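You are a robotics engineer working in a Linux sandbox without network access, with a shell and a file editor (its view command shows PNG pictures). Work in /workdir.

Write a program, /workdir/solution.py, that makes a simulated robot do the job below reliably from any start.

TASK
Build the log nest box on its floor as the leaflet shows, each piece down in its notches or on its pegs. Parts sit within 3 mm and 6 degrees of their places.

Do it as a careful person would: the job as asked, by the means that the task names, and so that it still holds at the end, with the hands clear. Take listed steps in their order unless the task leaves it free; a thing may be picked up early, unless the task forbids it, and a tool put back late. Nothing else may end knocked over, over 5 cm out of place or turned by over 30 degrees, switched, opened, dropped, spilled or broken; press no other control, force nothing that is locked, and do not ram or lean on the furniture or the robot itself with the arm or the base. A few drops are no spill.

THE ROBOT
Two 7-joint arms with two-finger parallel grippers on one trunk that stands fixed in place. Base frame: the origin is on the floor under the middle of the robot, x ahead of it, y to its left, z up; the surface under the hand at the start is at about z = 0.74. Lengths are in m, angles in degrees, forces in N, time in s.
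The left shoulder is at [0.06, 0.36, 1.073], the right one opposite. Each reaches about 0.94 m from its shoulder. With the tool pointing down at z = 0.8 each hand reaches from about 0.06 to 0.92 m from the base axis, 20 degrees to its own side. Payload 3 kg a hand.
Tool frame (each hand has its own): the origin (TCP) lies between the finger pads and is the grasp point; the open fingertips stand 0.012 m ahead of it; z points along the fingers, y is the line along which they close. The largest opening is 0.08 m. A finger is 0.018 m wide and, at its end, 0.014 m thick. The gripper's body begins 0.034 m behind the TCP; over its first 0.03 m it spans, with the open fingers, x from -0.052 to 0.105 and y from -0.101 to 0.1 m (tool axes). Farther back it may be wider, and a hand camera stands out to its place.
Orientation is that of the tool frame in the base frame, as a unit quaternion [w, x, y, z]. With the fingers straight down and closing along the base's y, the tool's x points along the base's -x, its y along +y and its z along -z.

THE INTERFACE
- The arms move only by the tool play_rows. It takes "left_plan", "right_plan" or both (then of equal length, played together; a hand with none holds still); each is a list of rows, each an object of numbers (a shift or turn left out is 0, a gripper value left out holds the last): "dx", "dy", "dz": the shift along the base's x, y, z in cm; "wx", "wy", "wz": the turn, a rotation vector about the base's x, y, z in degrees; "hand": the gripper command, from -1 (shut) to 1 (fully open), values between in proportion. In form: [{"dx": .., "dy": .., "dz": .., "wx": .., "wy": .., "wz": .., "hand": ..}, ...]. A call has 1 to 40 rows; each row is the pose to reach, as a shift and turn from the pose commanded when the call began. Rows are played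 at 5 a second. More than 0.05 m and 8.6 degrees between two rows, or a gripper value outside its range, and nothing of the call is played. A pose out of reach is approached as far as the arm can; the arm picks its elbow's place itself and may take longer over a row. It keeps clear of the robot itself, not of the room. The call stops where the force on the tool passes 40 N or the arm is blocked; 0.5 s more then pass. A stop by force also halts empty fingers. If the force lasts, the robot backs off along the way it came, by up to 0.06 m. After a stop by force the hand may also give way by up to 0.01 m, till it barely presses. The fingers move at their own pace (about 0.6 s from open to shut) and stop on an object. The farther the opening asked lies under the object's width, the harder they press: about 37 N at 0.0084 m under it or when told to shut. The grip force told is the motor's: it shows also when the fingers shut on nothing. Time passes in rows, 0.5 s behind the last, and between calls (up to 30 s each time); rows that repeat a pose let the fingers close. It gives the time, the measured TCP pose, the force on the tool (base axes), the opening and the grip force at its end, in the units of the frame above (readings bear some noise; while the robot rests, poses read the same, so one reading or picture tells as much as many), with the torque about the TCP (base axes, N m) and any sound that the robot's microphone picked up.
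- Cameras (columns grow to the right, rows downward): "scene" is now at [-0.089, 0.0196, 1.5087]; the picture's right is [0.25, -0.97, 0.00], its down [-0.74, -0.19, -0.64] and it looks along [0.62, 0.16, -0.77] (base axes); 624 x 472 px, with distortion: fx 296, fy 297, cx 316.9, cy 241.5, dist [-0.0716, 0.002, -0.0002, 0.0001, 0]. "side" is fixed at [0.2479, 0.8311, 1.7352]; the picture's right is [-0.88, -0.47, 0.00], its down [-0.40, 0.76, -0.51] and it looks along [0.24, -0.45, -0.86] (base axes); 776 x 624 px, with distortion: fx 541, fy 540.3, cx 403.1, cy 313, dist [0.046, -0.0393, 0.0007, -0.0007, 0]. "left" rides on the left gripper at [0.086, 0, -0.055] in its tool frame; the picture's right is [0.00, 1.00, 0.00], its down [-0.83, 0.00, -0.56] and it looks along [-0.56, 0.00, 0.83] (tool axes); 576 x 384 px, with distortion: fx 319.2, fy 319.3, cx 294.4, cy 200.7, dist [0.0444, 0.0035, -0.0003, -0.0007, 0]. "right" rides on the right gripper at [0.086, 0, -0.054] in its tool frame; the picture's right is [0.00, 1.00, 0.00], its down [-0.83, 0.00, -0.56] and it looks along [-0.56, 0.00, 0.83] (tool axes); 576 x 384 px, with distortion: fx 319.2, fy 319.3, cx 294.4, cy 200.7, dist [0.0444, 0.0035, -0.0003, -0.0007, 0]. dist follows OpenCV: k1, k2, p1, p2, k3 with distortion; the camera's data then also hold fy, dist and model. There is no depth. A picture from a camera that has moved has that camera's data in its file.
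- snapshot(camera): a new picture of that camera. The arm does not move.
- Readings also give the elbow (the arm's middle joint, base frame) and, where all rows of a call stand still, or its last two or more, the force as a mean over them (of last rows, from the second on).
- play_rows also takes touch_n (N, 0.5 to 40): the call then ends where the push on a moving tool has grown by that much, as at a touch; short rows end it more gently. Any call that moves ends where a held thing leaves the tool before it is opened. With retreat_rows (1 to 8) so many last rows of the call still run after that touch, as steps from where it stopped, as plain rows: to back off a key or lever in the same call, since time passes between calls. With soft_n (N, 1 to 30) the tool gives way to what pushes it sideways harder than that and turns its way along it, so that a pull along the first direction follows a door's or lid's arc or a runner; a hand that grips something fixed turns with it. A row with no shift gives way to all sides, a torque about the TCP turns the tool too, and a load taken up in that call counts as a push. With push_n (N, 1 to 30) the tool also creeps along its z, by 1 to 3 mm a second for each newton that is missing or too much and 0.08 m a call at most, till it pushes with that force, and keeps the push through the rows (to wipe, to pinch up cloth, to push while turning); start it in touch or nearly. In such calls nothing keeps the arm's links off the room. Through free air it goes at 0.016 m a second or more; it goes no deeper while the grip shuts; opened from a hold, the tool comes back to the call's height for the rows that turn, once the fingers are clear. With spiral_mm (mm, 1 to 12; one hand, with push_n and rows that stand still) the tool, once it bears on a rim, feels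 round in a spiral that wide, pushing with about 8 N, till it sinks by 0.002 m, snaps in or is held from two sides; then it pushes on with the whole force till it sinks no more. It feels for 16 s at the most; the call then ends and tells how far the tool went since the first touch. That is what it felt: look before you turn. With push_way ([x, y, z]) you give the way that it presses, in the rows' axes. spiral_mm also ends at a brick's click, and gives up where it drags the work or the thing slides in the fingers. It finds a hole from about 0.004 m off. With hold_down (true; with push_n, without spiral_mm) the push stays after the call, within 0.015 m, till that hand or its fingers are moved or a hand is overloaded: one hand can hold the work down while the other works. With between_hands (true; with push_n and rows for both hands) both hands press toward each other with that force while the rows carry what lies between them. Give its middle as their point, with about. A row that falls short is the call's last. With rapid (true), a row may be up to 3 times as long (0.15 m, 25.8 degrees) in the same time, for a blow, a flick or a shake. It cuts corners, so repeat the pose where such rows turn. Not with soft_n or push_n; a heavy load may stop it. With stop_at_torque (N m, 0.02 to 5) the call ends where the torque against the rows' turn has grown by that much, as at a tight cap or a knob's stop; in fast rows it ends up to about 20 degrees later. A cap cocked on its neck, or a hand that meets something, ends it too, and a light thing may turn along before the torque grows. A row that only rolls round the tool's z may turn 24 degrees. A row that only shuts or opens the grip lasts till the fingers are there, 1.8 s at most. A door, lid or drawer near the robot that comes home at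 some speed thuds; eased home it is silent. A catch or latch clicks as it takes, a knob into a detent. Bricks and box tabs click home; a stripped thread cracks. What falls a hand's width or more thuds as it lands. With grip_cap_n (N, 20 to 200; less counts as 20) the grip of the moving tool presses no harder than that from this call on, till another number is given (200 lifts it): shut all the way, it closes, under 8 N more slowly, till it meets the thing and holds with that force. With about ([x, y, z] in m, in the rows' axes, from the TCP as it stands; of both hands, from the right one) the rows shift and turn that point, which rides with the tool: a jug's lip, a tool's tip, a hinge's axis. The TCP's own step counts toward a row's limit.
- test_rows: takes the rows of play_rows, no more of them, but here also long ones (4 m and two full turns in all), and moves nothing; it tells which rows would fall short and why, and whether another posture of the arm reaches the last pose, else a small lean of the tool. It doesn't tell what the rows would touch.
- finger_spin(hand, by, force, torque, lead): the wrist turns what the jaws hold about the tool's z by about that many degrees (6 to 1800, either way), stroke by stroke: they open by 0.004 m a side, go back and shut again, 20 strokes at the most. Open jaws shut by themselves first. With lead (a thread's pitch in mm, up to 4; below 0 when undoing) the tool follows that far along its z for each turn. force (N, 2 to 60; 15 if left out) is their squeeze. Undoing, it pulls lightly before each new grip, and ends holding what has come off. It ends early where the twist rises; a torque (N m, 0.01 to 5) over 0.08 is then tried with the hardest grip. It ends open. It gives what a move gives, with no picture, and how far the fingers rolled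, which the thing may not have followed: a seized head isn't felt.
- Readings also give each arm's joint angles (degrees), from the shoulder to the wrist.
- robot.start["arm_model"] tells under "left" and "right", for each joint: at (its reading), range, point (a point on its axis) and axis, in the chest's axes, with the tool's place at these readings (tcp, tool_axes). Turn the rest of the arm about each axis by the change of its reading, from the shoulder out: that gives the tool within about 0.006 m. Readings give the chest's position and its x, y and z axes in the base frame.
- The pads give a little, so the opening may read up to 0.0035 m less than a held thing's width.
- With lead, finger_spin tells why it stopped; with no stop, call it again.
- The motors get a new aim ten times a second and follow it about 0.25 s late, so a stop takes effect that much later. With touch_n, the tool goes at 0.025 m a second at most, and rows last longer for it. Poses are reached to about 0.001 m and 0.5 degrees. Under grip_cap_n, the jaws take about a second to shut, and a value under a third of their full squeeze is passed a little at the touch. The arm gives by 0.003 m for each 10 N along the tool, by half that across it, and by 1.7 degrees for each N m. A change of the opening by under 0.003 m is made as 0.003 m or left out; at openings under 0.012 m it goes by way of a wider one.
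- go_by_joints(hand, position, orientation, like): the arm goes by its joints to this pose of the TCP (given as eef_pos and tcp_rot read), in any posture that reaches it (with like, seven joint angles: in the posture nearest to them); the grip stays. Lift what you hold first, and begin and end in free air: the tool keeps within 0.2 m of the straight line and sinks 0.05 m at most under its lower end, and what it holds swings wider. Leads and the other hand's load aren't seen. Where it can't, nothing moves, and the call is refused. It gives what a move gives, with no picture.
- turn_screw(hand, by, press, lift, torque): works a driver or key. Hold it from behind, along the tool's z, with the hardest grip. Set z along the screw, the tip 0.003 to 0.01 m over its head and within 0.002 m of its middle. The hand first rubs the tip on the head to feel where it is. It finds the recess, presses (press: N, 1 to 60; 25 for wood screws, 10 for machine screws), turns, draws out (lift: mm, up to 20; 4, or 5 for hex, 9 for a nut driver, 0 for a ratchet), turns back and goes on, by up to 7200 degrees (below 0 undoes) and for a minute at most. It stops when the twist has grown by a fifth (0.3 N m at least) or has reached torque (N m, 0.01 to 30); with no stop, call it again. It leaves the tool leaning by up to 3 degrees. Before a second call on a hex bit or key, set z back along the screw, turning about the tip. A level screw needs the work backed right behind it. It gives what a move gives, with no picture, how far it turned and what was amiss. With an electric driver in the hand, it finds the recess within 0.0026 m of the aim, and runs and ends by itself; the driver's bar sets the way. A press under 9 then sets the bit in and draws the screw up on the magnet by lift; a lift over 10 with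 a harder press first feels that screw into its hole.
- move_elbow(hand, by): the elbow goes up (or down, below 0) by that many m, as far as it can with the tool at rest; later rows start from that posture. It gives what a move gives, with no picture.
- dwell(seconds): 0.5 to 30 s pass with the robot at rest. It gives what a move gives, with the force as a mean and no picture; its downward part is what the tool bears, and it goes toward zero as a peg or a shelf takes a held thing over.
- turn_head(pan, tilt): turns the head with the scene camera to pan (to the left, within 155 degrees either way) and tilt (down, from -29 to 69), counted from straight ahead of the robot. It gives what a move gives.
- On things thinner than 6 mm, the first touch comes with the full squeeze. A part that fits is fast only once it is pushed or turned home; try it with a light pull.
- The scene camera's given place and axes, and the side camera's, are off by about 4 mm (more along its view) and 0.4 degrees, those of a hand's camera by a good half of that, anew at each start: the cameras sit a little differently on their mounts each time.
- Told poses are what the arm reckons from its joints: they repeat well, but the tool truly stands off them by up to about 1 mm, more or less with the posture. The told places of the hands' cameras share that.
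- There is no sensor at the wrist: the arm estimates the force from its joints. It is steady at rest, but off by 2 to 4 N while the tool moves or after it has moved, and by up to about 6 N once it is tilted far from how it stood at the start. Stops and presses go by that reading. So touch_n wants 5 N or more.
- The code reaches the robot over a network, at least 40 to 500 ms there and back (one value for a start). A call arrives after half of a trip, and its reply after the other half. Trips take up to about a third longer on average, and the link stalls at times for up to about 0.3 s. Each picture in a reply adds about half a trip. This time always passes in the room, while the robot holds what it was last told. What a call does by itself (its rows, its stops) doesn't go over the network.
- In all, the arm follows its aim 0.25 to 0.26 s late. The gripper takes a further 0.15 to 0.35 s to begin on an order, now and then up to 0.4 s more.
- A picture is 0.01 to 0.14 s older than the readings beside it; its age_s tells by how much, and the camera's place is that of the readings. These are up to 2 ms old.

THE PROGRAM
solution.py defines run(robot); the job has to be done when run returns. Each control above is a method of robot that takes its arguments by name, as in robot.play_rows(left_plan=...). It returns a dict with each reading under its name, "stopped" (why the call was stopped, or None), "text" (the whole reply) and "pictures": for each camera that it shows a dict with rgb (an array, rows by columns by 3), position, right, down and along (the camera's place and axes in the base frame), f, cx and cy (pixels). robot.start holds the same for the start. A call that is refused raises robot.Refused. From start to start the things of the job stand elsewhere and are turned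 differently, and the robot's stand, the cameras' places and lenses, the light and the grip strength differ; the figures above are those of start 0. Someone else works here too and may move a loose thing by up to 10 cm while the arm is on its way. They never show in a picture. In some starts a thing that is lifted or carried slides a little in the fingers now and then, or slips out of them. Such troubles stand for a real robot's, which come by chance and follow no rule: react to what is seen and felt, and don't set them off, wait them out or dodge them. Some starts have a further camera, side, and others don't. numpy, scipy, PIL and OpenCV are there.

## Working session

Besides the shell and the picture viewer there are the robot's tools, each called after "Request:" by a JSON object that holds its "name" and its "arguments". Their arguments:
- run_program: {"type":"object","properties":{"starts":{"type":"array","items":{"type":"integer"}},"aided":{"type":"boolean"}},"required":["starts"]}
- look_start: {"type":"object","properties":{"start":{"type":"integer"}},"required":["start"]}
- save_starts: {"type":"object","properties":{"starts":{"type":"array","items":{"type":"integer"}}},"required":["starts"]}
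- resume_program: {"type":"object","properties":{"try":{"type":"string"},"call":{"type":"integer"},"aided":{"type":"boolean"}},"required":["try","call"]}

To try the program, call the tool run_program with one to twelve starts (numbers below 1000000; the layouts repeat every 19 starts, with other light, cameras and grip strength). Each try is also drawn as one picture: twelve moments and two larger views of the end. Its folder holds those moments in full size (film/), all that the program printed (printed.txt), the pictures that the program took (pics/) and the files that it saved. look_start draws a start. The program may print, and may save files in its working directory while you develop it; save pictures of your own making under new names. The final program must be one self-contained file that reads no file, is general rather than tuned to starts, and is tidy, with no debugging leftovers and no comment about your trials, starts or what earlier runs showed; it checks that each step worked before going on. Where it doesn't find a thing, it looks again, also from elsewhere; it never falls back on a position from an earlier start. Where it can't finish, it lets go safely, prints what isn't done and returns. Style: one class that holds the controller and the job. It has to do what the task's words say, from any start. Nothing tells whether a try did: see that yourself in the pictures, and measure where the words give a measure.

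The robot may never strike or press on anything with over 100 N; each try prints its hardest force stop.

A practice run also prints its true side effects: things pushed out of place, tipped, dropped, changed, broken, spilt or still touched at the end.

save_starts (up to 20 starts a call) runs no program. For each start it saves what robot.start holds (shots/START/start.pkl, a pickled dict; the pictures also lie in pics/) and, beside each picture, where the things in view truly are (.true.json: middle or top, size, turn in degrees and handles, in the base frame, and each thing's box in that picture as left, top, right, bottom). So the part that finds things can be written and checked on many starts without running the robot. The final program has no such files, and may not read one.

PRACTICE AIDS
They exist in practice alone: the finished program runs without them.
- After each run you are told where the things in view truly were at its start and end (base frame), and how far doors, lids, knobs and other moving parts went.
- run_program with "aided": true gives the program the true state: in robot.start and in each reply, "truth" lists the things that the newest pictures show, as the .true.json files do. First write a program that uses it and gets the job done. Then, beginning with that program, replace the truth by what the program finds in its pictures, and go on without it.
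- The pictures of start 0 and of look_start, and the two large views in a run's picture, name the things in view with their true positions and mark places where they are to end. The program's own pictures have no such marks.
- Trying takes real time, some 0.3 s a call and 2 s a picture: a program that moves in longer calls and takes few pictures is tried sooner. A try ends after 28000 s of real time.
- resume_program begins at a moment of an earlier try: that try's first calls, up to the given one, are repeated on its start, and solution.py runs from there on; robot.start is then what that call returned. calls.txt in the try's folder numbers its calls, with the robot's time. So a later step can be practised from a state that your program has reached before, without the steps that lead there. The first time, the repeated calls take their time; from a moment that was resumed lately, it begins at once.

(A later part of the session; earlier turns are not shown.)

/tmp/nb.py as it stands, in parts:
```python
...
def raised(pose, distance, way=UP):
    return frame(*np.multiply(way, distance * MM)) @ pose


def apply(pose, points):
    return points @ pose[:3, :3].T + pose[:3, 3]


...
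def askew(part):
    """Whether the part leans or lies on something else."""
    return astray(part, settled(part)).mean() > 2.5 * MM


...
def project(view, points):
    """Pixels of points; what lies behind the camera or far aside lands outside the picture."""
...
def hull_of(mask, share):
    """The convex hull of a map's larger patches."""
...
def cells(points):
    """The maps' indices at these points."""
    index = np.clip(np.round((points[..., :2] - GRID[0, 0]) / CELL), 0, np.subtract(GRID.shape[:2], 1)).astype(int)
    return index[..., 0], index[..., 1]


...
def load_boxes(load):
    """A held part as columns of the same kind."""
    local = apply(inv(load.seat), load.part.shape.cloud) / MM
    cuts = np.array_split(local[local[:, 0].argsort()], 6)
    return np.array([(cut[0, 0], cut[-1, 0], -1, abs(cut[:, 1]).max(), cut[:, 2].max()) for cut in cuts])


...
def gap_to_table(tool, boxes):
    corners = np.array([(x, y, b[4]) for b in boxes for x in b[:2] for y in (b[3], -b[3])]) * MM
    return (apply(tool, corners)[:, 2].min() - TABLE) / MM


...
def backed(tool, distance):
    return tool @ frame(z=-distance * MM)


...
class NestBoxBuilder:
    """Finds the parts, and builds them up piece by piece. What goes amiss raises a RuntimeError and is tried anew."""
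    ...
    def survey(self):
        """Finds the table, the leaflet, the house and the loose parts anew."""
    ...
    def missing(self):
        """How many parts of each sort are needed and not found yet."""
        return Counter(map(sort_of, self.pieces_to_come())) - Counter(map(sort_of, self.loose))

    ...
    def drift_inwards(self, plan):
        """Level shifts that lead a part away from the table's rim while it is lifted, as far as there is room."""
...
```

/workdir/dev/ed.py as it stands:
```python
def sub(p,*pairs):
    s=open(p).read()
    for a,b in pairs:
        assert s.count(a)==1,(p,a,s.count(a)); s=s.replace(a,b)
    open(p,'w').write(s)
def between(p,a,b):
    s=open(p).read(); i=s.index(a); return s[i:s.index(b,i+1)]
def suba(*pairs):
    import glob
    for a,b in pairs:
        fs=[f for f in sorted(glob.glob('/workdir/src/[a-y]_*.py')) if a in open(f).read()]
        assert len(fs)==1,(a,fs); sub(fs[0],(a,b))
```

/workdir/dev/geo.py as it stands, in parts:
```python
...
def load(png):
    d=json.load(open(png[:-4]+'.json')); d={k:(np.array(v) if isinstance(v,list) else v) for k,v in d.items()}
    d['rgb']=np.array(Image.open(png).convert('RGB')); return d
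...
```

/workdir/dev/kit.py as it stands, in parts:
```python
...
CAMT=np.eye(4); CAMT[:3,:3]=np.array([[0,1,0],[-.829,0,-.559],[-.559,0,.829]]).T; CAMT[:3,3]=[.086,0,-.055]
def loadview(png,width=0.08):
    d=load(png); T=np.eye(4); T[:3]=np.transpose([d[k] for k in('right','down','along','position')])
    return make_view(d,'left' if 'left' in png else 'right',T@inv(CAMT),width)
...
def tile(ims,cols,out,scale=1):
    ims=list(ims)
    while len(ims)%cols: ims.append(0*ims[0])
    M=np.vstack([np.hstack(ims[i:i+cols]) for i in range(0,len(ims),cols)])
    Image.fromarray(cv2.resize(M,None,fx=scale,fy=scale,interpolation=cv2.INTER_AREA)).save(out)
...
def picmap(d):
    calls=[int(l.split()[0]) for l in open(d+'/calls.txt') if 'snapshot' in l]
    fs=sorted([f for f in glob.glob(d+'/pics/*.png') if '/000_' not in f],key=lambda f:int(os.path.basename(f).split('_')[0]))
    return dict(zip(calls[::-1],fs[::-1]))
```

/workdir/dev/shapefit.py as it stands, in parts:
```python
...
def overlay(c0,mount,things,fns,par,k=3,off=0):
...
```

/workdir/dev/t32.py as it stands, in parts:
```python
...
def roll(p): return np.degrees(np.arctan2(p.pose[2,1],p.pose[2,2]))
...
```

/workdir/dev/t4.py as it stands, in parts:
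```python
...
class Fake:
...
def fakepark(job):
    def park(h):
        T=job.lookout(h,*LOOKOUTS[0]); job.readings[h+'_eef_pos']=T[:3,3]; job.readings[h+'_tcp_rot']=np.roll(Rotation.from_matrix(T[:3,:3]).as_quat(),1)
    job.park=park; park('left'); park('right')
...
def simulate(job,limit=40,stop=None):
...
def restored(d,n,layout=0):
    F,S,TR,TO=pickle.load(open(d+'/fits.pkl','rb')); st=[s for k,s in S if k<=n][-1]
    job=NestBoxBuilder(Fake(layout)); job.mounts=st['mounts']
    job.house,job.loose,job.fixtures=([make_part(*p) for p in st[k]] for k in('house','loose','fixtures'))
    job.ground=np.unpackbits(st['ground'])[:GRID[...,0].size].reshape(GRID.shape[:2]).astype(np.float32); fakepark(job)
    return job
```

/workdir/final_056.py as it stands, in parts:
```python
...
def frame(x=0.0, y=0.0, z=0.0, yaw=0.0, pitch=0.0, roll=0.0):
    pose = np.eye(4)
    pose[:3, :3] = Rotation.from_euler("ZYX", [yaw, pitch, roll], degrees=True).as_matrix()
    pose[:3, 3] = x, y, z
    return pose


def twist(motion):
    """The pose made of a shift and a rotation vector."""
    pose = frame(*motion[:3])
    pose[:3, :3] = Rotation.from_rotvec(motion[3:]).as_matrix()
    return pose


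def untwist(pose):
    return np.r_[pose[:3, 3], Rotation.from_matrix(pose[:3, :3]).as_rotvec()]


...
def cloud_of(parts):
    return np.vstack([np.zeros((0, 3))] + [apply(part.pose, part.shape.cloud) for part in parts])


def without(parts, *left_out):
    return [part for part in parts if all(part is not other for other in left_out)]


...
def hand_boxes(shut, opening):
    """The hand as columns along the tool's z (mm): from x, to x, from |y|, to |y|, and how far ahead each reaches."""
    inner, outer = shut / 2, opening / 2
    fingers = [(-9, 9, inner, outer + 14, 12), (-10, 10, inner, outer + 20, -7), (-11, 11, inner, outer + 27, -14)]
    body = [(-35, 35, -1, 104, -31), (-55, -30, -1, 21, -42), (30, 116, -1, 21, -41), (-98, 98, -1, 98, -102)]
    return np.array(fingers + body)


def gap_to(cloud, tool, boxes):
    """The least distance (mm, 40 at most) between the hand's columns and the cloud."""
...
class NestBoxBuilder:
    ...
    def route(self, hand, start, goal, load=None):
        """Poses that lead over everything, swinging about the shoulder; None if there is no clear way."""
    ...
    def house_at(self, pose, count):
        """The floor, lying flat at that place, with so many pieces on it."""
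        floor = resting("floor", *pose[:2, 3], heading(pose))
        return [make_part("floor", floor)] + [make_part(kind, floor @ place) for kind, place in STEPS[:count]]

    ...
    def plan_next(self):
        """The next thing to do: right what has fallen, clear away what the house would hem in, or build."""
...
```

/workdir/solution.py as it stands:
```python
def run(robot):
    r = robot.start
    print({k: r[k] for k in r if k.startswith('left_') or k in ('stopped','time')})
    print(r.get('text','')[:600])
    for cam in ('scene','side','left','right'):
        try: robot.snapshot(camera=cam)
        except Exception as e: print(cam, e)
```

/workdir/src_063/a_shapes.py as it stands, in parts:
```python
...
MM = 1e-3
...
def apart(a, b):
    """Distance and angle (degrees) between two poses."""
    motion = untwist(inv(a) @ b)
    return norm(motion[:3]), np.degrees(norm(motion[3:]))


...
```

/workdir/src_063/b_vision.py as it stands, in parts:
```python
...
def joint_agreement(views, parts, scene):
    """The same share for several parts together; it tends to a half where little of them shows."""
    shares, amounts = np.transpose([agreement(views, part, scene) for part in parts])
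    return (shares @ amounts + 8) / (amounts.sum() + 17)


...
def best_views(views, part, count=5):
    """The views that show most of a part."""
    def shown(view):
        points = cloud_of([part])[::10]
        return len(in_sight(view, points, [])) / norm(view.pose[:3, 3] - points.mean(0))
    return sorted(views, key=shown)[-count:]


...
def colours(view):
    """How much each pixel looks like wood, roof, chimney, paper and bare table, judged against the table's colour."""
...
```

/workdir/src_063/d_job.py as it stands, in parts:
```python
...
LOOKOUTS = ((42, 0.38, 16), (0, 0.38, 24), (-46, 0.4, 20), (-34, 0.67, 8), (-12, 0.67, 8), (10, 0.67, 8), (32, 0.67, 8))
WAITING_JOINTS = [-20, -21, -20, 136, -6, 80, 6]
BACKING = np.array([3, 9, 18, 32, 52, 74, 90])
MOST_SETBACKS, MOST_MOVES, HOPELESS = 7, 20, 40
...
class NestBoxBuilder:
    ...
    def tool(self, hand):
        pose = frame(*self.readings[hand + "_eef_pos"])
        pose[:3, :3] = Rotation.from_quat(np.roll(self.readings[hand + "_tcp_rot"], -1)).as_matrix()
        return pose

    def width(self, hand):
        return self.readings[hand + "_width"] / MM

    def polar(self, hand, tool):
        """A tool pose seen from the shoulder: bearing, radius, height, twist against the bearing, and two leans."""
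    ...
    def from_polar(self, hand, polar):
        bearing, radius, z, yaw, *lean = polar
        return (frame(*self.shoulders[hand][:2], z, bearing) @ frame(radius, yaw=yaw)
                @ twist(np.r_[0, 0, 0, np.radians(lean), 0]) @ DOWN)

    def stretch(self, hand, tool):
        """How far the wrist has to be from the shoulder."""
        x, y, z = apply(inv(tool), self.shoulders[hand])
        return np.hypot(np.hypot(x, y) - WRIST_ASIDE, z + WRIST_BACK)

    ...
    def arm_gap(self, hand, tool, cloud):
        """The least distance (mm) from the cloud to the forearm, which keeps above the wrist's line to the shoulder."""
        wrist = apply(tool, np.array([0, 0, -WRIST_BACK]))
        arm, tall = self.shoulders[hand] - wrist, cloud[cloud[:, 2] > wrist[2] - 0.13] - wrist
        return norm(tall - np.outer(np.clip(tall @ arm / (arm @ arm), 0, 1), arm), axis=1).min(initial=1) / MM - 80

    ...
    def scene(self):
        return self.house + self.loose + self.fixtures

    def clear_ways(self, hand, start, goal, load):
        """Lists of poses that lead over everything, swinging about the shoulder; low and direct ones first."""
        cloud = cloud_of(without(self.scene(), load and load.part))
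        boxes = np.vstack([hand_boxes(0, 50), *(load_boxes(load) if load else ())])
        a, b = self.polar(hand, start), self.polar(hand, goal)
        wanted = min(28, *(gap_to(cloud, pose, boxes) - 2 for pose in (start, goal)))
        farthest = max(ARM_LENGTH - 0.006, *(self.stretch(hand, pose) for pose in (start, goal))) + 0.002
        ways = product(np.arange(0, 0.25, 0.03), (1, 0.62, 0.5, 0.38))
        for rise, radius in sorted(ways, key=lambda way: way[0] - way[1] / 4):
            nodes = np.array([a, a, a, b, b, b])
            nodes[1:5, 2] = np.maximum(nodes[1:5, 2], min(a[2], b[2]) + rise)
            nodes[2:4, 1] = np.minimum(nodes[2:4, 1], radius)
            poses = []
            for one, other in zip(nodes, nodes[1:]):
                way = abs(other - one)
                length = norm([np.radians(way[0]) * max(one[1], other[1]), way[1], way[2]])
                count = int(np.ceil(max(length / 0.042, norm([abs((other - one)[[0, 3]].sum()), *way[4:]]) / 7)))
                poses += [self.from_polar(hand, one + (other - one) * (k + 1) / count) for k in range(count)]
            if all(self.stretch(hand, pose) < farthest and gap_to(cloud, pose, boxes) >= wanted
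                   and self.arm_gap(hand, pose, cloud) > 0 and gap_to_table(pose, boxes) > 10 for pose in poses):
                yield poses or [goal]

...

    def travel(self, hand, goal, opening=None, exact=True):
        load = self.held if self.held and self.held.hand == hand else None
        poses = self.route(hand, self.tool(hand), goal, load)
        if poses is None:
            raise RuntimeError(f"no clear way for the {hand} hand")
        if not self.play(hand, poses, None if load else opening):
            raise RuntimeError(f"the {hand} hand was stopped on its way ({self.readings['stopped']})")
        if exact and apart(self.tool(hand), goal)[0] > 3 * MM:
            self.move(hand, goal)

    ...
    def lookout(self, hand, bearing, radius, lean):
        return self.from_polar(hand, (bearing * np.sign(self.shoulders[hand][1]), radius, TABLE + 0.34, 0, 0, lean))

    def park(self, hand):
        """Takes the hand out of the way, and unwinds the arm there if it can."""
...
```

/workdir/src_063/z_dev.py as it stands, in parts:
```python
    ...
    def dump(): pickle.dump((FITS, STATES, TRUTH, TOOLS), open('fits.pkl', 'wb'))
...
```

```bash
cd /workdir && cp final_056.py solution.py && cat > dev/t62.py <<'EOF'
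from t4 import *
np.set_printoptions(precision=3,suppress=True,linewidth=200)
def pose(p,q):
    T=frame(*p); T[:3,:3]=Rotation.from_quat(np.roll(q,-1)).as_matrix(); return T
d='runs/054_start145'; S=pickle.load(open(d+'/fits.pkl','rb'))[1]
n=[k for k,s in S if len(s['house'])==18][0]; job=restored(d,n)
plan=job.plan_next(); h=plan.hand; job.loose=without(job.loose,plan.part)
L=pose([0.6733, 0.1737, 0.8507],[-0.002, 0.7, 0.714, 0.001]); Gl=pose([0.4595, 0.0598, 0.9391],[-0.002, -0.004, 0.946, 0.325])
boxes=np.vstack([hand_boxes(0,50),load_boxes(plan)])
for dx in (0,.001,.002,.003):
    job.house=job.house_at(frame(.473+dx,.168,0,1),17); cloud=cloud_of(job.house)
    R=job.route(h,L,Gl,plan); print(dx,len(R),'top %.3f'%max(p[2,3] for p in R),[round(gap_to(cloud,p,boxes)) for p in [L]+R])
    fine=[a@twist(untwist(inv(a)@b)*k/4) for a,b in zip([L]+R,R) for k in range(4)]
    print('   fine',[round(gap_to(cloud,p,boxes)) for p in fine])
    print('   load',[round(gap_to(cloud,p,load_boxes(plan))) for p in [L]+R])
print(load_boxes(plan))
EOF
python dev/t62.py
```

```text
0 18 top 0.941 [2, 4, 31, 40, 40, 21, 4, 3, 1, 5, 9, 14, 12, 21, 33, 40, 40, 40, 40]
   fine [2, 2, 2, 2, 4, 9, 16, 24, 31, 39, 40, 40, 40, 40, 40, 40, 40, 36, 31, 27, 21, 16, 11, 7, 4, 3, 3, 3, 3, 4, 2, 0, 1, 2, 2, 3, 5, 5, 7, 8, 9, 10, 12, 13, 14, 15, 17, 15, 12, 13, 16, 19, 21, 24, 27, 30, 33, 36, 38, 40, 40, 40, 40, 40, 40, 40, 40, 40, 40, 40, 40, 40]
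   load [40, 40, 40, 40, 40, 21, 4, 3, 1, 5, 9, 14, 12, 21, 33, 40, 40, 40, 40]
0.001 18 top 0.941 [1, 3, 31, 40, 40, 21, 4, 4, 1, 5, 9, 14, 12, 22, 33, 40, 40, 40, 40]
   fine [1, 1, 1, 1, 3, 9, 16, 24, 31, 39, 40, 40, 40, 40, 40, 40, 40, 35, 30, 26, 21, 15, 10, 6, 4, 3, 3, 3, 4, 4, 1, 1, 1, 1, 2, 4, 5, 5, 7, 8, 9, 10, 12, 13, 14, 16, 17, 14, 12, 13, 16, 19, 22, 25, 27, 30, 33, 36, 38, 40, 40, 40, 40, 40, 40, 40, 40, 40, 40, 40, 40, 40]
   load [40, 40, 40, 40, 40, 21, 4, 4, 1, 5, 9, 14, 12, 22, 33, 40, 40, 40, 40]
0.002 18 top 0.941 [0, 2, 31, 40, 39, 20, 4, 4, 1, 4, 9, 14, 11, 22, 33, 40, 40, 40, 40]
   fine [0, 0, 0, 0, 2, 9, 16, 24, 31, 39, 40, 40, 40, 40, 40, 40, 39, 34, 29, 25, 20, 14, 9, 6, 4, 3, 3, 3, 4, 4, 1, 1, 1, 1, 2, 4, 4, 6, 7, 8, 9, 10, 11, 13, 14, 16, 16, 13, 11, 13, 16, 19, 22, 25, 28, 30, 33, 36, 38, 40, 40, 40, 40, 40, 40, 40, 40, 40, 40, 40, 40, 40]
   load [40, 40, 40, 40, 39, 20, 4, 4, 1, 4, 9, 14, 11, 22, 33, 40, 40, 40, 40]
0.003 18 top 0.941 [-1, 2, 31, 40, 38, 19, 4, 4, 0, 4, 9, 14, 11, 22, 33, 40, 40, 40, 40]
   fine [-1, -1, -1, -1, 2, 9, 16, 24, 31, 39, 40, 40, 40, 40, 40, 40, 38, 33, 28, 24, 19, 13, 8, 5, 4, 4, 3, 3, 4, 4, 1, 1, 0, 1, 3, 3, 4, 6, 7, 8, 9, 10, 11, 12, 14, 16, 15, 12, 11, 13, 16, 19, 22, 25, 28, 31, 33, 36, 38, 40, 40, 40, 40, 40, 40, 40, 40, 40, 40, 40, 40, 40]
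   load [40, 40, 40, 40, 38, 19, 4, 4, 0, 4, 9, 14, 11, 22, 33, 40, 40, 40, 40]
[[-113.     -80.333   -1.      50.      19.5  ]
 [ -80.333  -47.667   -1.      50.      19.5  ]
 [ -47.667  -15.      -1.      50.      19.5  ]
 [ -15.      17.667   -1.      50.      19.5  ]
 [  17.667   50.333   -1.      50.      19.5  ]
 [  50.333   83.      -1.      50.      19.5  ]]
```

```bash
cd /workdir && cat > /tmp/e2.py <<'EOF'
import sys; sys.path.insert(0,'dev')
from ed import *
old=between('src/d_job.py','    def clear_ways(','    def travel(')
new='''    def swing(self, hand, start, goal, rise, radius):
        """Poses that rise, draw in to that radius, swing about the shoulder, reach out and sink."""
        a, b = self.polar(hand, start), self.polar(hand, goal)
        nodes, poses = np.array([a, a, a, b, b, b]), []
        nodes[1:5, 2] = np.maximum(nodes[1:5, 2], min(a[2], b[2]) + rise)
        nodes[2:4, 1] = np.minimum(nodes[2:4, 1], radius)
        for one, other in zip(nodes, nodes[1:]):
            way = abs(other - one)
            length = norm([np.radians(way[0]) * max(one[1], other[1]), way[1], way[2]])
            count = int(np.ceil(max(length / 0.042, norm([abs((other - one)[[0, 3]].sum()), *way[4:]]) / 7)))
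            poses += [self.from_polar(hand, one + (other - one) * (k + 1) / count) for k in range(count)]
        return poses or [goal]

    def inland(self, points):
        """How far the points are inside the table's rim, counted up to a hand's width."""
        depth = cv2.distanceTransform(hull_of(self.ground, 0).astype(np.uint8), cv2.DIST_L2, 5) * CELL
        return np.minimum(depth[cells(points)], 0.1)

    def route(self, hand, start, goal, load=None):
        """A low way that leads past everything, and keeps a load from the table's rim; None if there is no way."""
        cloud = cloud_of(without(self.scene(), load and load.part))
        boxes = np.vstack([hand_boxes(0, 50), *(load_boxes(load) if load else ())])
        ends = [(end, gap_to(cloud, end, boxes) - 2) for end in (start, goal)]
        farthest = max(ARM_LENGTH - 0.006, self.stretch(hand, start), self.stretch(hand, goal)) + 0.002

        def clear(pose, margin):
            """The margin (mm) holds everywhere but close to an end that has less."""
            eased = (gap + 0.3 * norm((pose - end)[:2, 3]) / MM + 0.6 * apart(pose, end)[1] for end, gap in ends)
            return (self.stretch(hand, pose) < farthest and gap_to(cloud, pose, boxes) >= min(margin, *eased)
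                    and self.arm_gap(hand, pose, cloud) > 0 and gap_to_table(pose, boxes) > 10)

        for margin in (28, 18):
            ways = (self.swing(hand, start, goal, *shape) for shape in SWINGS)
            ways = (poses for poses in ways if all(clear(pose, margin) for pose in poses))
            if not load and (poses := next(ways, None)):
                return poses
            if ways := list(islice(ways, 6)):
                return max(ways, key=lambda poses: self.inland(np.array([start, *poses])[:, :3, 3]).min() // 0.02)
        return None

'''
sub('src/d_job.py',(old,new),
('BACKING = np','''# rise and greatest radius of the ways between two poses, low and direct ones first
SWINGS = sorted(product(np.arange(0, 0.25, 0.03), (1, 0.62, 0.5, 0.38)), key=lambda way: way[0] - way[1] / 4)
# distances (mm) by which a hand draws back, row by row
BACKING = np'''))
EOF
python /tmp/e2.py && python dev/t62.py | grep -v fine | head -8; grep -n "def apart" -A4 src/a_shapes.py; cat src/z_dev.py
```

```text
0 20 top 1.001 [2, 9, 40, 40, 40, 40, 40, 40, 40, 40, 40, 40, 40, 40, 40, 40, 40, 40, 40, 40, 40]
   load [40, 40, 40, 40, 40, 40, 40, 40, 40, 40, 40, 40, 40, 40, 40, 40, 40, 40, 40, 40, 40]
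0.001 20 top 1.001 [1, 9, 40, 40, 40, 40, 40, 40, 40, 40, 40, 40, 40, 40, 40, 40, 40, 40, 40, 40, 40]
   load [40, 40, 40, 40, 40, 40, 40, 40, 40, 40, 40, 40, 40, 40, 40, 40, 40, 40, 40, 40, 40]
0.002 20 top 1.001 [0, 9, 40, 40, 40, 40, 40, 40, 40, 40, 40, 40, 40, 40, 40, 40, 40, 40, 40, 40, 40]
   load [40, 40, 40, 40, 40, 40, 40, 40, 40, 40, 40, 40, 40, 40, 40, 40, 40, 40, 40, 40, 40]
0.003 20 top 1.001 [-1, 9, 40, 40, 40, 40, 40, 40, 40, 39, 40, 40, 40, 40, 40, 40, 40, 40, 40, 40, 40]
   load [40, 40, 40, 40, 40, 40, 40, 40, 40, 39, 40, 40, 40, 40, 40, 40, 40, 40, 40, 40, 40]
64:def apart(a, b):
65-    """Distance and angle (degrees) between two poses."""
66-    motion = untwist(inv(a) @ b)
67-    return norm(motion[:3]), np.degrees(norm(motion[3:]))
68-


# ======== development hook (not part of the final program)
def run(robot):
    import pickle, time, traceback, os, builtins
    LOG = open('log.txt', 'w'); FITS = []; N = [0]; T = [0.0]; STATES = []; TRUTH = {}; TOOLS = {}
    def log(*a):
        builtins.print('[%d %.0fs]' % (N[0], T[0]), *a, file=LOG, flush=True)
    class Proxy:
        start = robot.start if 'arm_model' in robot.start else {**pickle.load(open('/workdir/shots/0/start.pkl', 'rb')), **robot.start}
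        Refused = robot.Refused
        def __getattr__(s, name):
            def call(**k):
                N[0] += 1
                o = getattr(robot, name)(**k)
                T[0] = o.get('time', T[0])
                if name == 'test_rows':
                    if any('fall short' in q for q in o): log('TEST', o['text'][:300])
                elif name != 'snapshot':
                    h = 'left' if 'left_plan' in k or k.get('hand') == 'left' else 'right'
                    TOOLS[N[0]] = (h, o[h + '_eef_pos'], o[h + '_tcp_rot'], o[h + '_width'], o[h + '_force'], o[h + '_joint angles'])
                    if name == 'go_by_joints': log('UNWIND', h, o[h + '_joint angles'])
                    if o['stopped'] or 'sound' in o['text'].lower() or 'heard' in o['text'].lower(): log('STOP', h, o['stopped'], o[h + '_eef_pos'], o[h + '_force'], o[h + '_width'], {q: v for q, v in o.items() if 'sound' in q or 'hear' in q})
                    if o[h + '_elbow'][2] < 1.05: log('low elbow', h, o[h + '_elbow'], o[h + '_joint angles'])
                elif 'truth' in o: TRUTH[N[0]] = o['truth']
                return o
            return call
    g = globals()
    def tw(T): return np.array2string(untwist(T) * [1e3, 1e3, 1e3, 57.3, 57.3, 57.3], precision=1, suppress_small=True, max_line_width=200)
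    def state(s): return {k: ([(p.kind, p.pose.copy()) for p in v] if k in ('house', 'loose', 'fixtures') else np.packbits(v > 0) if k == 'ground' else dict(v)) for k, v in vars(s).items() if k in ('house', 'loose', 'fixtures', 'ground', 'mounts') and v is not None}
    def dump(): pickle.dump((FITS, STATES, TRUTH, TOOLS), open('fits.pkl', 'wb'))
    real_fit = fit; QUIET = [0]
    def my_fit(views, bodies, scene, radii, mounts=None):
        before = [b[0][0].pose.copy() for b in bodies]
        real_fit(views, bodies, scene, radii, mounts)
        if mounts: log('mounts', *(tw(m) for m in mounts.values()))
        if len(views) == 1 and views[0].light.shape[0] > 300 and not QUIET[0]:
            FITS.append((views[0].n, views[0].hand, views[0].pose, views[0].width, [(p.kind, p.pose.copy()) for p in (scene + [q for b in bodies for q in b[0] if all(q is not r for r in scene)])], before))
            for (parts, sp), b in zip(bodies, before):
                sa = np.array([agreement(views, p, scene) for p in parts]); p = parts[0]
                log('   fit', p.kind, tw(inv(b) @ p.pose), 'like %.2f' % likeness(views, p, scene), 'agr %.2f amt %d' % (sa[:, 0] @ sa[:, 1] / (sa[:, 1].sum() + 1e-6), sa[:, 1].sum()),
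                    'rolled %.2f' % likeness(views, changed(p, pose=p.pose @ frame(roll=90)), without(scene, p)) if p.kind in LOGS else '')
    g['fit'] = my_fit
    real_search = fit_held
    def my_search(view, part, *a):
        views = [view]; b = part.pose.copy(); real_search(view, part, *a); log('   search', part.kind, tw(inv(b) @ part.pose), 'agr %.2f' % agreement(views, part, [])[0])
        FITS.append((views[0].n, views[0].hand, views[0].pose, views[0].width, [(part.kind, part.pose.copy())], [b]))
    g['fit_held'] = my_search
    rng = np.random.default_rng(int(abs(robot.start['left_eef_pos'][0]) * 1e4) + DEV_SEED)
    DEV_TOPPLE = list(TOPPLE)
    DROPS = {int(rng.choice(steps)): rng.uniform(*share) for steps, share in DEV_DROPS}
    class Dev(NestBoxBuilder):
        drop = None
        def look(s, hand):
            v = super().look(hand); v.n = N[0]; v.width = s.width(hand); return v
        def survey(s):
            n = N[0]; t = time.process_time()
            try: super().survey()
            finally:
                log('survey from', n, 'house', len(s.house) - 1, dict(Counter(p.kind for p in s.loose)), np.sort([getattr(p, 'likeness', 1) for p in s.loose])[:4].round(2), '%.0fs' % (time.process_time() - t))
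                for p in s.loose:
                    if askew(p) or lie_of(p) is not UPRIGHT: log('   fallen', p.kind, tw(p.pose), 'askew' if askew(p) else 'lying', '%.2f' % p.likeness)
        def plan_next(s):
            STATES.append((N[0], state(s))); dump()
            if len(s.house) > DEV_STOP: raise KeyError('stop')
            if DEV_SHOVE:
                kind, lean = DEV_SHOVE.pop(0); real, tips = slides, fingertips
                g['slides'] = lambda p: real(p)[-6:]; g['fingertips'] = lambda p: (t for t in tips(p) if t[1] == lean)
                try: plan = next(filter(None, (s.plan_shove(p) for p in sorted(s.loose, key=lambda p: -distance(p, s.house[0])) if p.kind == kind)))
                finally: g['slides'], g['fingertips'] = real, tips
                log('== test shove', plan.hand, kind, plan.start[:2, 3].round(3), '->', plan.goal[:2, 3].round(3), tw(plan.grip @ DOWN)); return plan
            if DEV_TOPPLE:
                while DEV_TOPPLE:
                    kind = DEV_TOPPLE.pop()
                    plan = next(filter(None, (s.plan_aside(p) for p in s.loose if p.kind == kind and lie_of(p) is UPRIGHT)))
                    s.pick(plan); h = plan.hand; s.travel(h, raised(plan.goal, 90) @ plan.grip); a = rng.choice([-1, 1])
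                    s.play(h, [raised(plan.goal, 90 - 3 * k) @ frame(roll=a * 7 * k) @ plan.grip for k in range(9)])
                    s.held = None; s.set_fingers(h, 50); s.play(h, [raised(plan.goal, 66 + 8 * k) @ frame(roll=a * 7 * (8 - k)) @ plan.grip for k in range(9)])
                    plan.part.pose = plan.goal @ frame(roll=90); s.loose.append(plan.part); log('DROP', kind, plan.goal[:2, 3].round(3))
                DEV_TOPPLE.clear(); raise RuntimeError('toppled')
            t = time.process_time(); plan = super().plan_next()
            log('== step', len(s.house), plan.act.__name__, plan.hand, plan.part.kind, plan.part.pose[:2, 3].round(3), '->', plan.goal[:2, 3].round(3), 'cost %.1f open %d' % (plan.cost, plan.opening), 'grip', tw(plan.grip @ DOWN), '%.0fs' % (time.process_time() - t))
            s.drop = DROPS.pop(len(s.house), None) if plan.act.__name__ == 'build_in' else None
            return plan
        def travel(s, hand, goal, *a, **k):
            if s.drop is not None and s.held:
                poses = s.route(hand, s.tool(hand), goal, s.held); share, s.drop = s.drop, None
                s.play(hand, [s.tool(hand)] + poses[:int(len(poses) * share)]); log('DROP', s.held.part.kind, s.tool(hand)[:3, 3].round(3))
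                a = rng.uniform(3, 7) * rng.choice([-1, 1]); s.play(hand, [s.tool(hand) @ frame(roll=k * a) for k in (1, 2, 3, 4)])
                s.set_fingers(hand, s.held.width + 10)
                s.set_fingers(hand, 0)
            super().travel(hand, goal, *a, **k)
        def around(s):
            f = s.house[0].pose; h = s.nearer_hand(f[:3, 3]); b = s.polar(h, f)[0]; cloud = cloud_of(s.scene())
            poses = [frame(*f[:2, 3], cloud_of(s.house)[:, 2].max() + 0.2, b + yaw) @ frame(-0.08, pitch=8) @ DOWN for yaw in (125, 40, 0, -40, -125)]
            return s.look_from(h, [p for p in poses if s.berth(h, p, 80, cloud)[0] < 3])
        def look_from(s, hand, poses):
            V = super().look_from(hand, poses)
            for v in V: FITS.append((v.n, v.hand, v.pose, v.width, [(p.kind, p.pose.copy()) for p in s.scene()], 'view')) if QUIET[0] else 0
            return V
        def plumb(s):
            QUIET[0] = 1
            try:
                super().plumb(); R = s.house[0].pose[:2, :2]
                log('PLUMB', len(s.house) - 1, 'aim base', (R @ s.aim[:2, 3] * 1e3).round(2), 'yaw %.2f' % heading(s.aim), 'stray', (R @ s.strays[-1][:2] * 1e3).round(2) if s.strays else None)
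                if len(s.house) - 1 in DEV_AROUND: s.around()
            finally: QUIET[0] = 0
        def finish(s):
            QUIET[0] = 1
            if len(s.house) > 20 and DEV_AROUND: s.around()
            super().finish()
        def lower(s, goal, *a):
            h = s.held.hand; f0 = np.array(s.readings[h + '_force']); super().lower(goal, *a); r = s.shortfall(goal)
            log('   lower short %.2f' % r, 'dF', (s.readings[h + '_force'] - f0).round(1), 'w', s.readings[h + '_width'], 'err', tw(inv(goal) @ s.tool(h) @ inv(s.held.seat))); return r
        def seat_on(s, goal, *a):
            r = super().seat_on(goal, *a)
            if s.held.part.kind in PRESSES: log('   seat', r, '%.2f' % s.shortfall(goal), s.readings['stopped'], [l for l in s.readings['text'].splitlines() if 'first touch' in l])
            return r
    job = Dev(Proxy()); t0 = time.time()
    g['print'] = lambda *a: (log('PRINT', *a), builtins.print('[%d]' % N[0], *a))
    if DEV_RESUME:
        st = [q for k, q in pickle.load(open('/workdir/runs/%s/fits.pkl' % DEV_RESUME[0], 'rb'))[1] if k <= DEV_RESUME[1]][-1]
        job.calibrated = True; job.mounts = st['mounts']; job.house, job.loose, job.fixtures = ([make_part(*p) for p in st[k]] for k in ('house', 'loose', 'fixtures'))
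        job.ground = np.unpackbits(st['ground'])[:GRID[..., 0].size].reshape(GRID.shape[:2]).astype(np.float32)
    try:
        if DEV_HELD:
            p = [p for p in job.loose if lie_of(p) is not UPRIGHT][0]; job.loose = without(job.loose, p); G = second_grip(p)
            job.held = Record(hand=DEV_HELD, part=p, grip=G, seat=G, width=22, release=38, up=UP)
            for _ in range(3):
                try: job.clear_hands()
                except RuntimeError as e: print(e)
        if DEV_RESUME: job.survey()
        job.build(); job.finish()
    except Exception: log(traceback.format_exc()); builtins.print(traceback.format_exc()[-300:])
    STATES.append((N[0], state(job))); dump()
    builtins.print('built', len(job.house) - 1, 'real %.0f' % (time.time() - t0))


DEV_SEED = 0
DEV_HELD = None
DEV_AROUND = (99,)
DEV_RESUME = None
DEV_STOP = 99
TOPPLE = []
DEV_SHOVE = []
DEV_DROPS = []
```

```bash
cd /workdir && cat > /tmp/e3.py <<'EOF'
import sys; sys.path.insert(0,'dev')
from ed import *
old=between('src/d_job.py','        for margin in (28, 18):','    def travel(')
new='''        for margin in margins:
            swings = (self.swing(hand, start, goal, *shape) for shape in SWINGS)
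            ways = list(islice((way for way in swings if all(clear(pose, margin) for pose in way)), 6 if load else 1))
            if len(ways) > 1:
                ways.sort(key=lambda way: -(self.inland(np.array([start, *way])[:, :3, 3]).min() // 0.02))
            if ways:
                return ways[0]
        return None

'''
sub('src/d_job.py',(old,new),
('def route(self, hand, start, goal, load=None):','def route(self, hand, start, goal, load=None, margins=MARGINS):'),
('''        poses = self.route(hand, self.tool(hand), goal, load)
''','''        poses = self.route(hand, self.tool(hand), goal, load, (*MARGINS, LEAST_MARGIN))
'''),
('# distances (mm) by which','''# room (mm) to keep on a way, in the order of choice; the least is for a hand that has no other way out
MARGINS, LEAST_MARGIN = (28, 18), 8
# distances (mm) by which'''))
EOF
python /tmp/e3.py && cat > dev/t63.py <<'EOF'
# offline: the plans of each layout, with the least clearance on the level legs and the height of loaded routes
from t4 import *
def put(job,h,T): job.readings[h+'_eef_pos']=T[:3,3]; job.readings[h+'_tcp_rot']=np.roll(Rotation.from_matrix(T[:3,:3]).as_quat(),1)
for d in sys.argv[1:]:
    S=pickle.load(open(d+'/fits.pkl','rb'))[1]; job=restored(d,S[0][0]); out=[]; real=job.plan_next; t0=time.time(); tops=[]
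    def pn():
        plan=real(); h=plan.hand; loose=job.loose; plan.part.pose=plan.start; job.loose=without(loose,plan.part); T=plan.start@plan.grip; put(job,h,T)
        dr=job.drift_inwards(plan); sh=np.zeros(3)+(dr[-1] if np.ndim(dr) else 0)
        L=frame(*sh)@backed(T,90); Gl=raised(plan.goal@plan.grip,70,plan.up); R=job.route(h,L,Gl,plan,(28,)); tag=plan.part.kind[:2]
        if not R:
            R=job.route(h,L,Gl,plan,(18,)); out.append(tag+(' m18' if R else ' NONE'))
        if R: tops.append(round((max(p[2,3] for p in R)-Gl[2,3])*100))
        job.loose=loose
        if plan.act.__name__=='build_in':
            job.loose=without(loose,plan.part); house=job.house; job.house=job.house_at(house[0].pose,len(house))
            if not job.route(h,backed(plan.goal@plan.grip,90),job.lookout(h,*LOOKOUTS[0]),None,(28,)): out.append(tag+' back<28')
            job.house,job.loose=house,loose
        job.park(h); return plan
    job.plan_next=pn; r=simulate(job); print(d[-3:],len(r),'; '.join(out),[x for x in r if 'FAIL' in x] or '','over goal',tops,'%.0fs'%(time.time()-t0),flush=True)
EOF
(timeout 560 python dev/t63.py runs/054_start14[1-9] runs/054_start150 > /tmp/o1.txt 2>&1) & sleep 1; cd /workdir; timeout 560 python dev/t63.py runs/054_start15[12] runs/055_start15[3-9] > /tmp/o2.txt 2>&1; wait; cat /tmp/o1.txt /tmp/o2.txt
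```

```text
141 22   over goal [0, 0, 0, 0, 0, 0, 0, 0, 0, 1, 0, 0, 0, 0, 1, 0, 0, 0, 0, 6, 3, 0] 34s
142 20   over goal [0, 0, 0, 0, 0, 0, 0, 0, 0, 0, 0, 0, 0, 0, 0, 0, 0, 6, 3, 0] 35s
143 20   over goal [0, 0, 0, 0, 0, 0, 0, 0, 0, 0, 0, 0, 0, 2, 0, 4, 0, 0, 6, 0] 34s
144 20   over goal [0, 0, 0, 0, 0, 0, 0, 0, 0, 0, 3, 0, 0, 0, 0, 4, 0, 0, 9, 0] 29s
145 21   over goal [0, 0, 0, 0, 0, 0, 0, 0, 0, 0, 0, 0, 0, 6, 0, 0, 0, 0, 6, 0, 0] 34s
146 22   over goal [0, 0, 0, 0, 0, 0, 0, 0, 0, 0, 0, 0, 0, 2, 0, 0, 4, 0, 9, 10, 6, 0] 34s
147 20   over goal [0, 0, 0, 0, 0, 1, 0, 0, 0, 0, 0, 0, 14, 0, 0, 1, 0, 0, 10, 0] 28s
148 21   over goal [0, 0, 0, 0, 0, 0, 0, 0, 0, 0, 0, 2, 0, 0, 2, 0, 4, 0, 3, 9, 0] 34s
149 20   over goal [0, 0, 0, 0, 0, 0, 0, 0, 0, 0, 0, 0, 0, 0, 0, 0, 0, 0, 6, 0] 33s
150 20 ro m18  over goal [0, 0, 0, 0, 0, 0, 0, 0, 0, 0, 0, 0, 0, 0, 0, 0, 0, 9, 6, 0] 31s
151 25   over goal [0, 0, 0, 0, 2, 0, 0, 0, 0, 0, 0, 0, 0, 2, 6, 0, 0, 3, 0, 0, 4, 0, 0, 6, 0] 48s
152 21   over goal [0, 0, 0, 0, 2, 0, 0, 0, 0, 0, 0, 0, 0, 0, 0, 0, 0, 0, 6, 0, 0] 35s
153 21   over goal [0, 0, 0, 0, 0, 0, 0, 0, 0, 0, 0, 0, 0, 0, 0, 4, 2, 0, 0, 6, 0] 38s
154 22   over goal [0, 0, 0, 0, 0, 0, 0, 0, 0, 0, 0, 2, 0, 0, 2, 0, 4, 9, 0, 0, 6, 0] 30s
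155 21   over goal [0, 0, 0, 0, 0, 3, 0, 0, 0, 0, 0, 0, 0, 0, 0, 0, 4, 0, 0, 3, 0] 32s
156 20   over goal [0, 0, 0, 0, 0, 0, 0, 0, 0, 0, 0, 0, 0, 0, 0, 0, 0, 6, 3, 0] 29s
157 21   over goal [0, 0, 0, 0, 0, 0, 0, 0, 0, 0, 0, 0, 0, 1, 0, 0, 0, 0, 0, 6, 0] 28s
158 21   over goal [0, 0, 0, 0, 9, 0, 0, 0, 0, 0, 0, 0, 0, 0, 0, 0, 0, 0, 6, 0, 0] 30s
159 21   over goal [0, 0, 0, 0, 0, 1, 0, 0, 0, 1, 0, 0, 0, 1, 0, 0, 4, 0, 0, 10, 0] 31s
```

```bash
cd /workdir && python - <<'EOF'
import sys; sys.path.insert(0,'dev')
from kit import *
ims=[]
for s,a,pre,post in ((186,57,(3,5,7),(64,66,68)),(188,57,(3,5,7),(64,66,68)),(184,72,(3,5,7),(79,81,83)),(187,73,(3,5,7),(80,82,84))):
    d=f'runs/063_start{s}'; PM=picmap(d); v=loadview(PM[a]); T=v.told@inv(CAMT); P=apply(T,np.array([[0,0,.09]]))
    row=[]
    for group in ((a,),pre,post):
        best=min(group,key=lambda n:norm(project(loadview(PM[n]),P)[0]-[288,160])); w=loadview(PM[best]); im=w.rgb.copy()
        cv2.circle(im,tuple(project(w,P)[0].astype(int)),7,(255,0,255),2); cv2.putText(im,f'{s} call {best}',(8,22),0,.7,(255,255,255),2); row.append(im)
    ims+=[row[1],row[0],row[2]]
tile(ims,3,'v/a.png',.9)
EOF
```

```text
(no output)
```

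View /workdir/v/a.png

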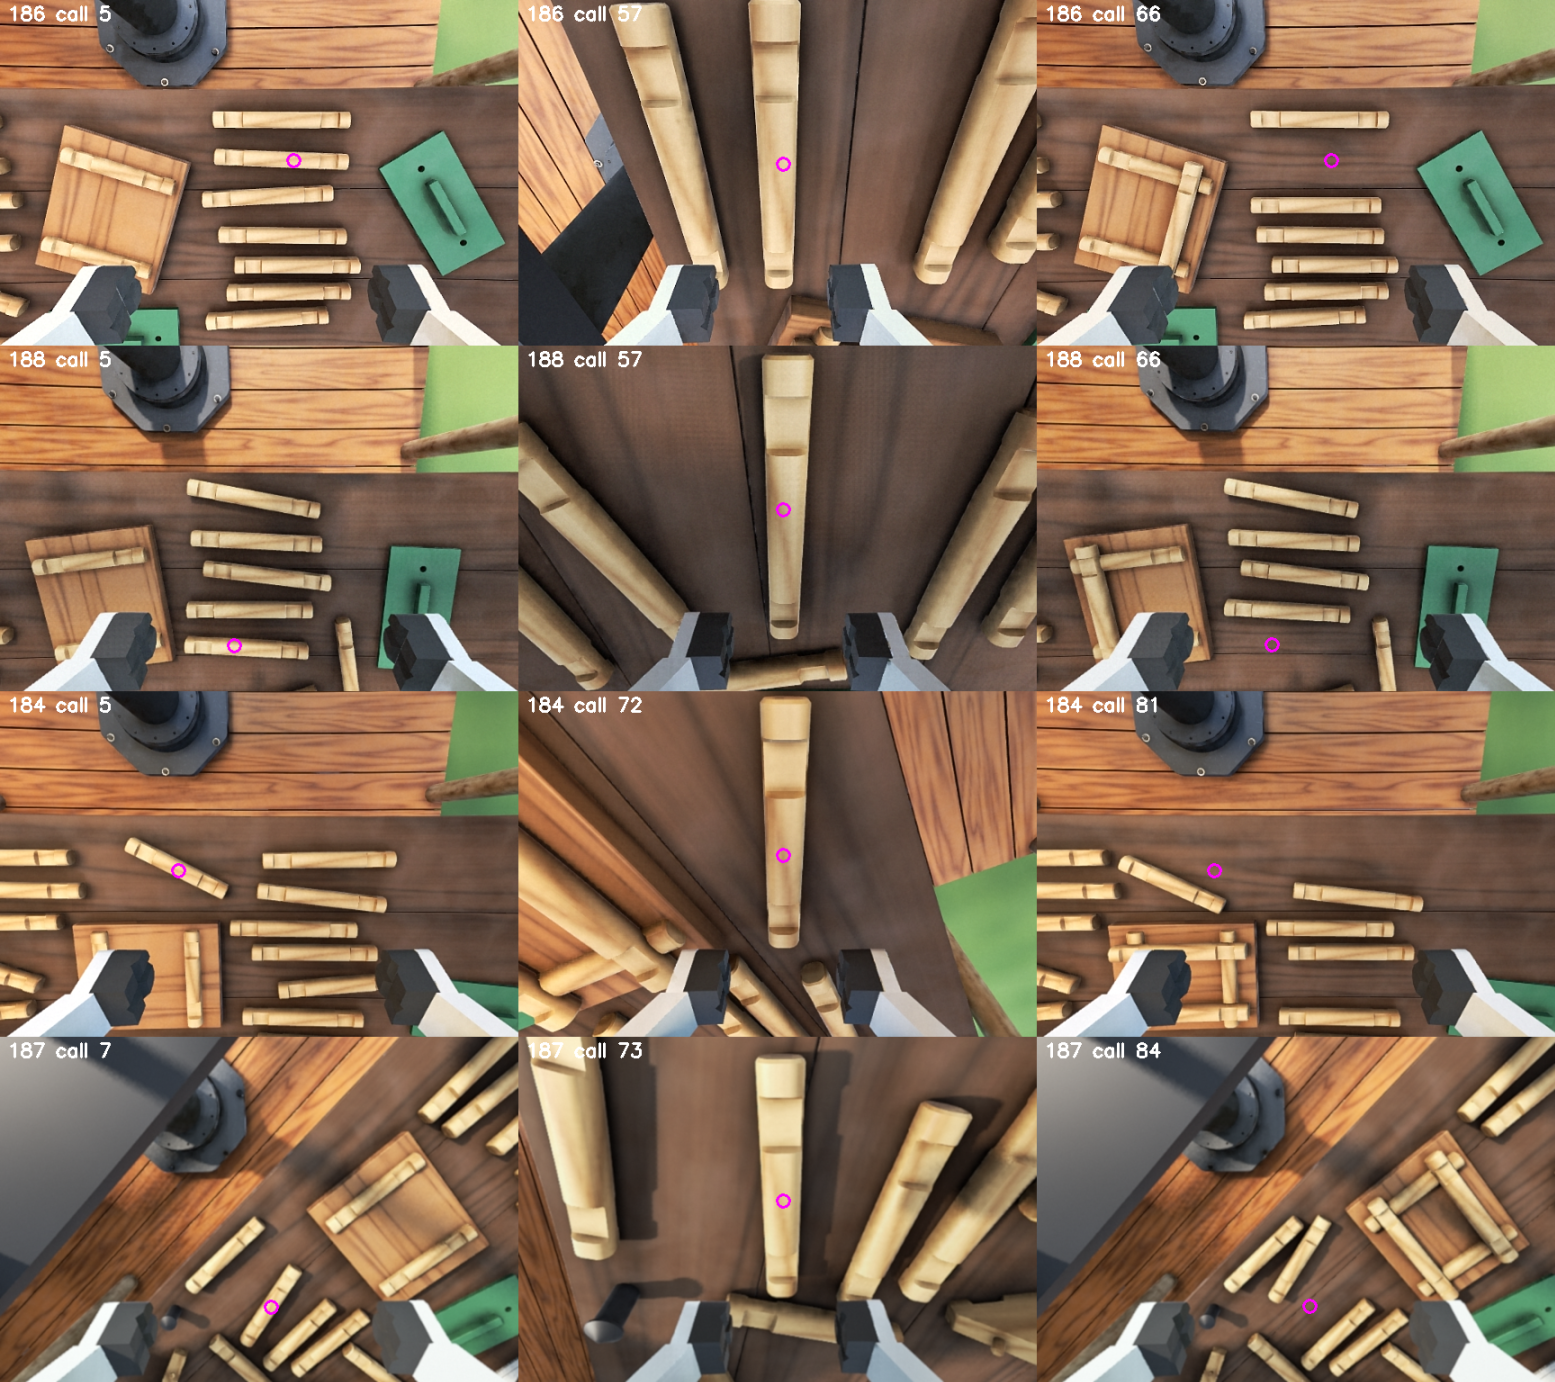

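```bash
cd /workdir && grep -n "def joint_agreement" -A8 src/b_vision.py && grep -n "def fallen_guesses" -B32 -A45 src/b_vision.py && grep -n "def likeliest_fit" -A16 src/b_vision.py; cat > dev/t64.py <<'EOF'
from t4 import *
np.set_printoptions(precision=3,suppress=True,linewidth=200)
d='runs/063_start183'; PM=picmap(d); ks=sorted(PM)
def seen(job,keys):
    V=[loadview(PM[k]) for k in keys]
    for v in V: v.colours=colours(v); v.pose=v.told@job.mounts[v.hand]
    return V
job=NestBoxBuilder(Fake(12)); f='/tmp/s183.pkl'
if not os.path.exists(f):
    job.overview=lambda:seen(job,ks[:14]); q=[ks[14:16],ks[16:18]]; job.close_views=lambda *a:seen(job,q.pop(0)) if q else []
    job.survey(); pickle.dump((job.mounts,job.house[0].pose,[(p.kind,p.pose) for p in job.loose],job.fixtures[0].pose,job.ground),open(f,'wb'))
job.mounts,floor,_,_,_=pickle.load(open(f,'rb')); job.calibrated=True
if floor[0,0]<0: floor=floor@frame(yaw=180)
job.house=job.house_at(floor,17); V=seen(job,[k for k in ks if k>=542][:14])
job.overview=lambda:list(V); job.close_views=lambda *a:[]
near=best_views(V,job.house[0]); print('all %.2f walls %.2f'%(joint_agreement(near,job.house,job.house),joint_agreement(near,job.house[:15],job.house)))
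t=time.time()
try: job.survey()
except RuntimeError as e: print(e)
print(len(job.house)-1,time.time()-t,job.missing())
for p in job.loose: print(p.kind,p.pose[:3,3],Rotation.from_matrix(p.pose[:3,:3]).as_euler('xyz',degrees=True).round(),'%.2f'%p.likeness,askew(p))
tile([overlay(v,job.loose,2,job.scene()) for v in near[:4]],2,'v/a.png',.7)
fakepark(job)
if len(job.house)<18: print(simulate(job))
EOF
timeout 500 python dev/t64.py
```

```text
172:def joint_agreement(views, parts, scene):
173-    """The same share for several parts together; it tends to a half where little of them shows."""
174-    shares, amounts = np.transpose([agreement(views, part, scene) for part in parts])
175-    return (shares @ amounts + 8) / (amounts.sum() + 17)
176-
177-
178-def bareness(views, piece, below, scene):
179-    """The share of those edges of the parts below that the piece would hide, and that show all the same."""
180-    def tally(scene):
378-    feet = points[np.unique(np.round(points[:, :2] / (12 * MM)) @ [1e3, 1], return_index=True)[1]]
379-    lift = heights[cells(spots[:, None] + feet[:, :2])] - feet[:, 2]
380-    slope = np.zeros((len(spots), 2))
381-    for step in 0.25 * 0.75 ** np.arange(13):
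382-        lever = feet[(lift - slope @ feet[:, :2].T).argmax(1), :2]
383-        slope += step * lever / np.maximum(norm(lever, axis=1, keepdims=True), 0.04)
384-    tilts = Rotation.from_rotvec(np.arctan(slope) @ [[0, -1, 0], [1, 0, 0]]).as_matrix()
385-    poses = np.tile(turn, (len(spots), 1, 1))
386-    poses[:, :3, :3] = tilts @ turn[:3, :3]
387-    poses[:, :3, 3] = np.c_[spots, TABLE + (lift - slope @ feet[:, :2].T).max(1)] - tilts @ middle
388-    return poses
389-
390-
391-def promise(views, kind, colour, poses):
392-    """A quick score for many like poses of a part, from its colour and its edges."""
393-    shape = SHAPES[kind]
394-    core = core_of(shape)[:: len(shape.cloud) // 8]
395-    score = np.mean([sample(view.colours[colour], project(view, apply_each(poses, core)), 1) for view in views], (0, 2))
396-    likely = np.flatnonzero(score > 0.6)
397-    score *= 0.2
398-    for view in views if len(likely) else ():
399-        model = make_part(kind, poses[likely[len(likely) // 2]])
400-        i = outline(view, model, [])
401-        i = i[:: len(i) // 30 + 1]
402-        if len(i):
403-            start, end = (project(view, apply(model.pose, shape.points[i] + k * shape.pieces[i])) for k in (0, 1))
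404-            angle = 2 * np.arctan2(*(end - start).T[::-1])
405-            edges = sample(view.edges, project(view, apply_each(poses[likely], shape.points[i])), 0)
406-            score[likely] -= (edges * np.c_[np.cos(angle), np.sin(angle)]).sum(2).mean(1) / len(views)
407-    return score
408-
409-
410:def fallen_guesses(views, kind, scene, ground):
411-    """Likely poses of a part that lies on the table or on anything in the scene, the likeliest first."""
412-    colour, guesses = SECTIONS[kind][0], []
413-    heights = height_map(scene)
414-    for view in views:
415-        view.edges = edge_field(view, scene)
416-    coloured = np.max([plan_of(views, colour, height) for height in range(10, 200, 24)], axis=0) * ground > 0.6
417-    places = GRID[::2, ::2][coloured[::2, ::2]]
418-    tiles = np.round(places / 0.16) @ [1e3, 1]
419-    for spots in (places[tiles == tile] for tile in np.unique(tiles)):
420-        near = best_views(views, make_part("floor", resting("floor", *spots.mean(0), 0)))
421-        slants = (0, 35, -35) if kind in LOGS and heights[cells(spots)].max() > 50 * MM else (0,)
422-        for lie, slant, yaw in product(lies(kind)[: 2 if kind in LOGS else 3], slants, range(0, 180, 5)):
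423-            poses = dropped(SHAPES[kind], frame(yaw=yaw, pitch=slant) @ lie, spots, heights)
424-            score = promise(near, kind, colour, poses)
425-            guesses += [(score[i], poses[i]) for i in score.argsort()[-2:]]
426-    return [make_part(kind, pose) for _, pose in sorted(guesses, key=lambda guess: -guess[0])[:80]]
225:def likeliest_fit(views, guesses, leeway, scene):
226-    """Fits each guess, and gives the one that the pictures bear out best, with its likeness."""
227-    best = Record(likeness=0)
228-    for part in guesses:
229-        near = best_views(views, part)
230-        fit(near, [([part], leeway(part))], scene, (8, 6, 4, 3, 2))
231-        part.likeness = likeness(near, part, scene)
232-        if part.likeness > best.likeness and not clashes(part, scene):
233-            best = part
234-    return best
235-
236-
237-# ---------------------------------------------------------------- finding parts on the table
238-
239-CELL = 2 * MM
240-GRID = np.stack(np.meshgrid(np.arange(0.12, 1.1, CELL), np.arange(-0.7, 1.08, CELL), indexing="ij"), -1)
241-
all 0.46 walls 0.58
the floor was not found
17 18.19475483894348 Counter({'roof': 2, 'chimney': 1})
```

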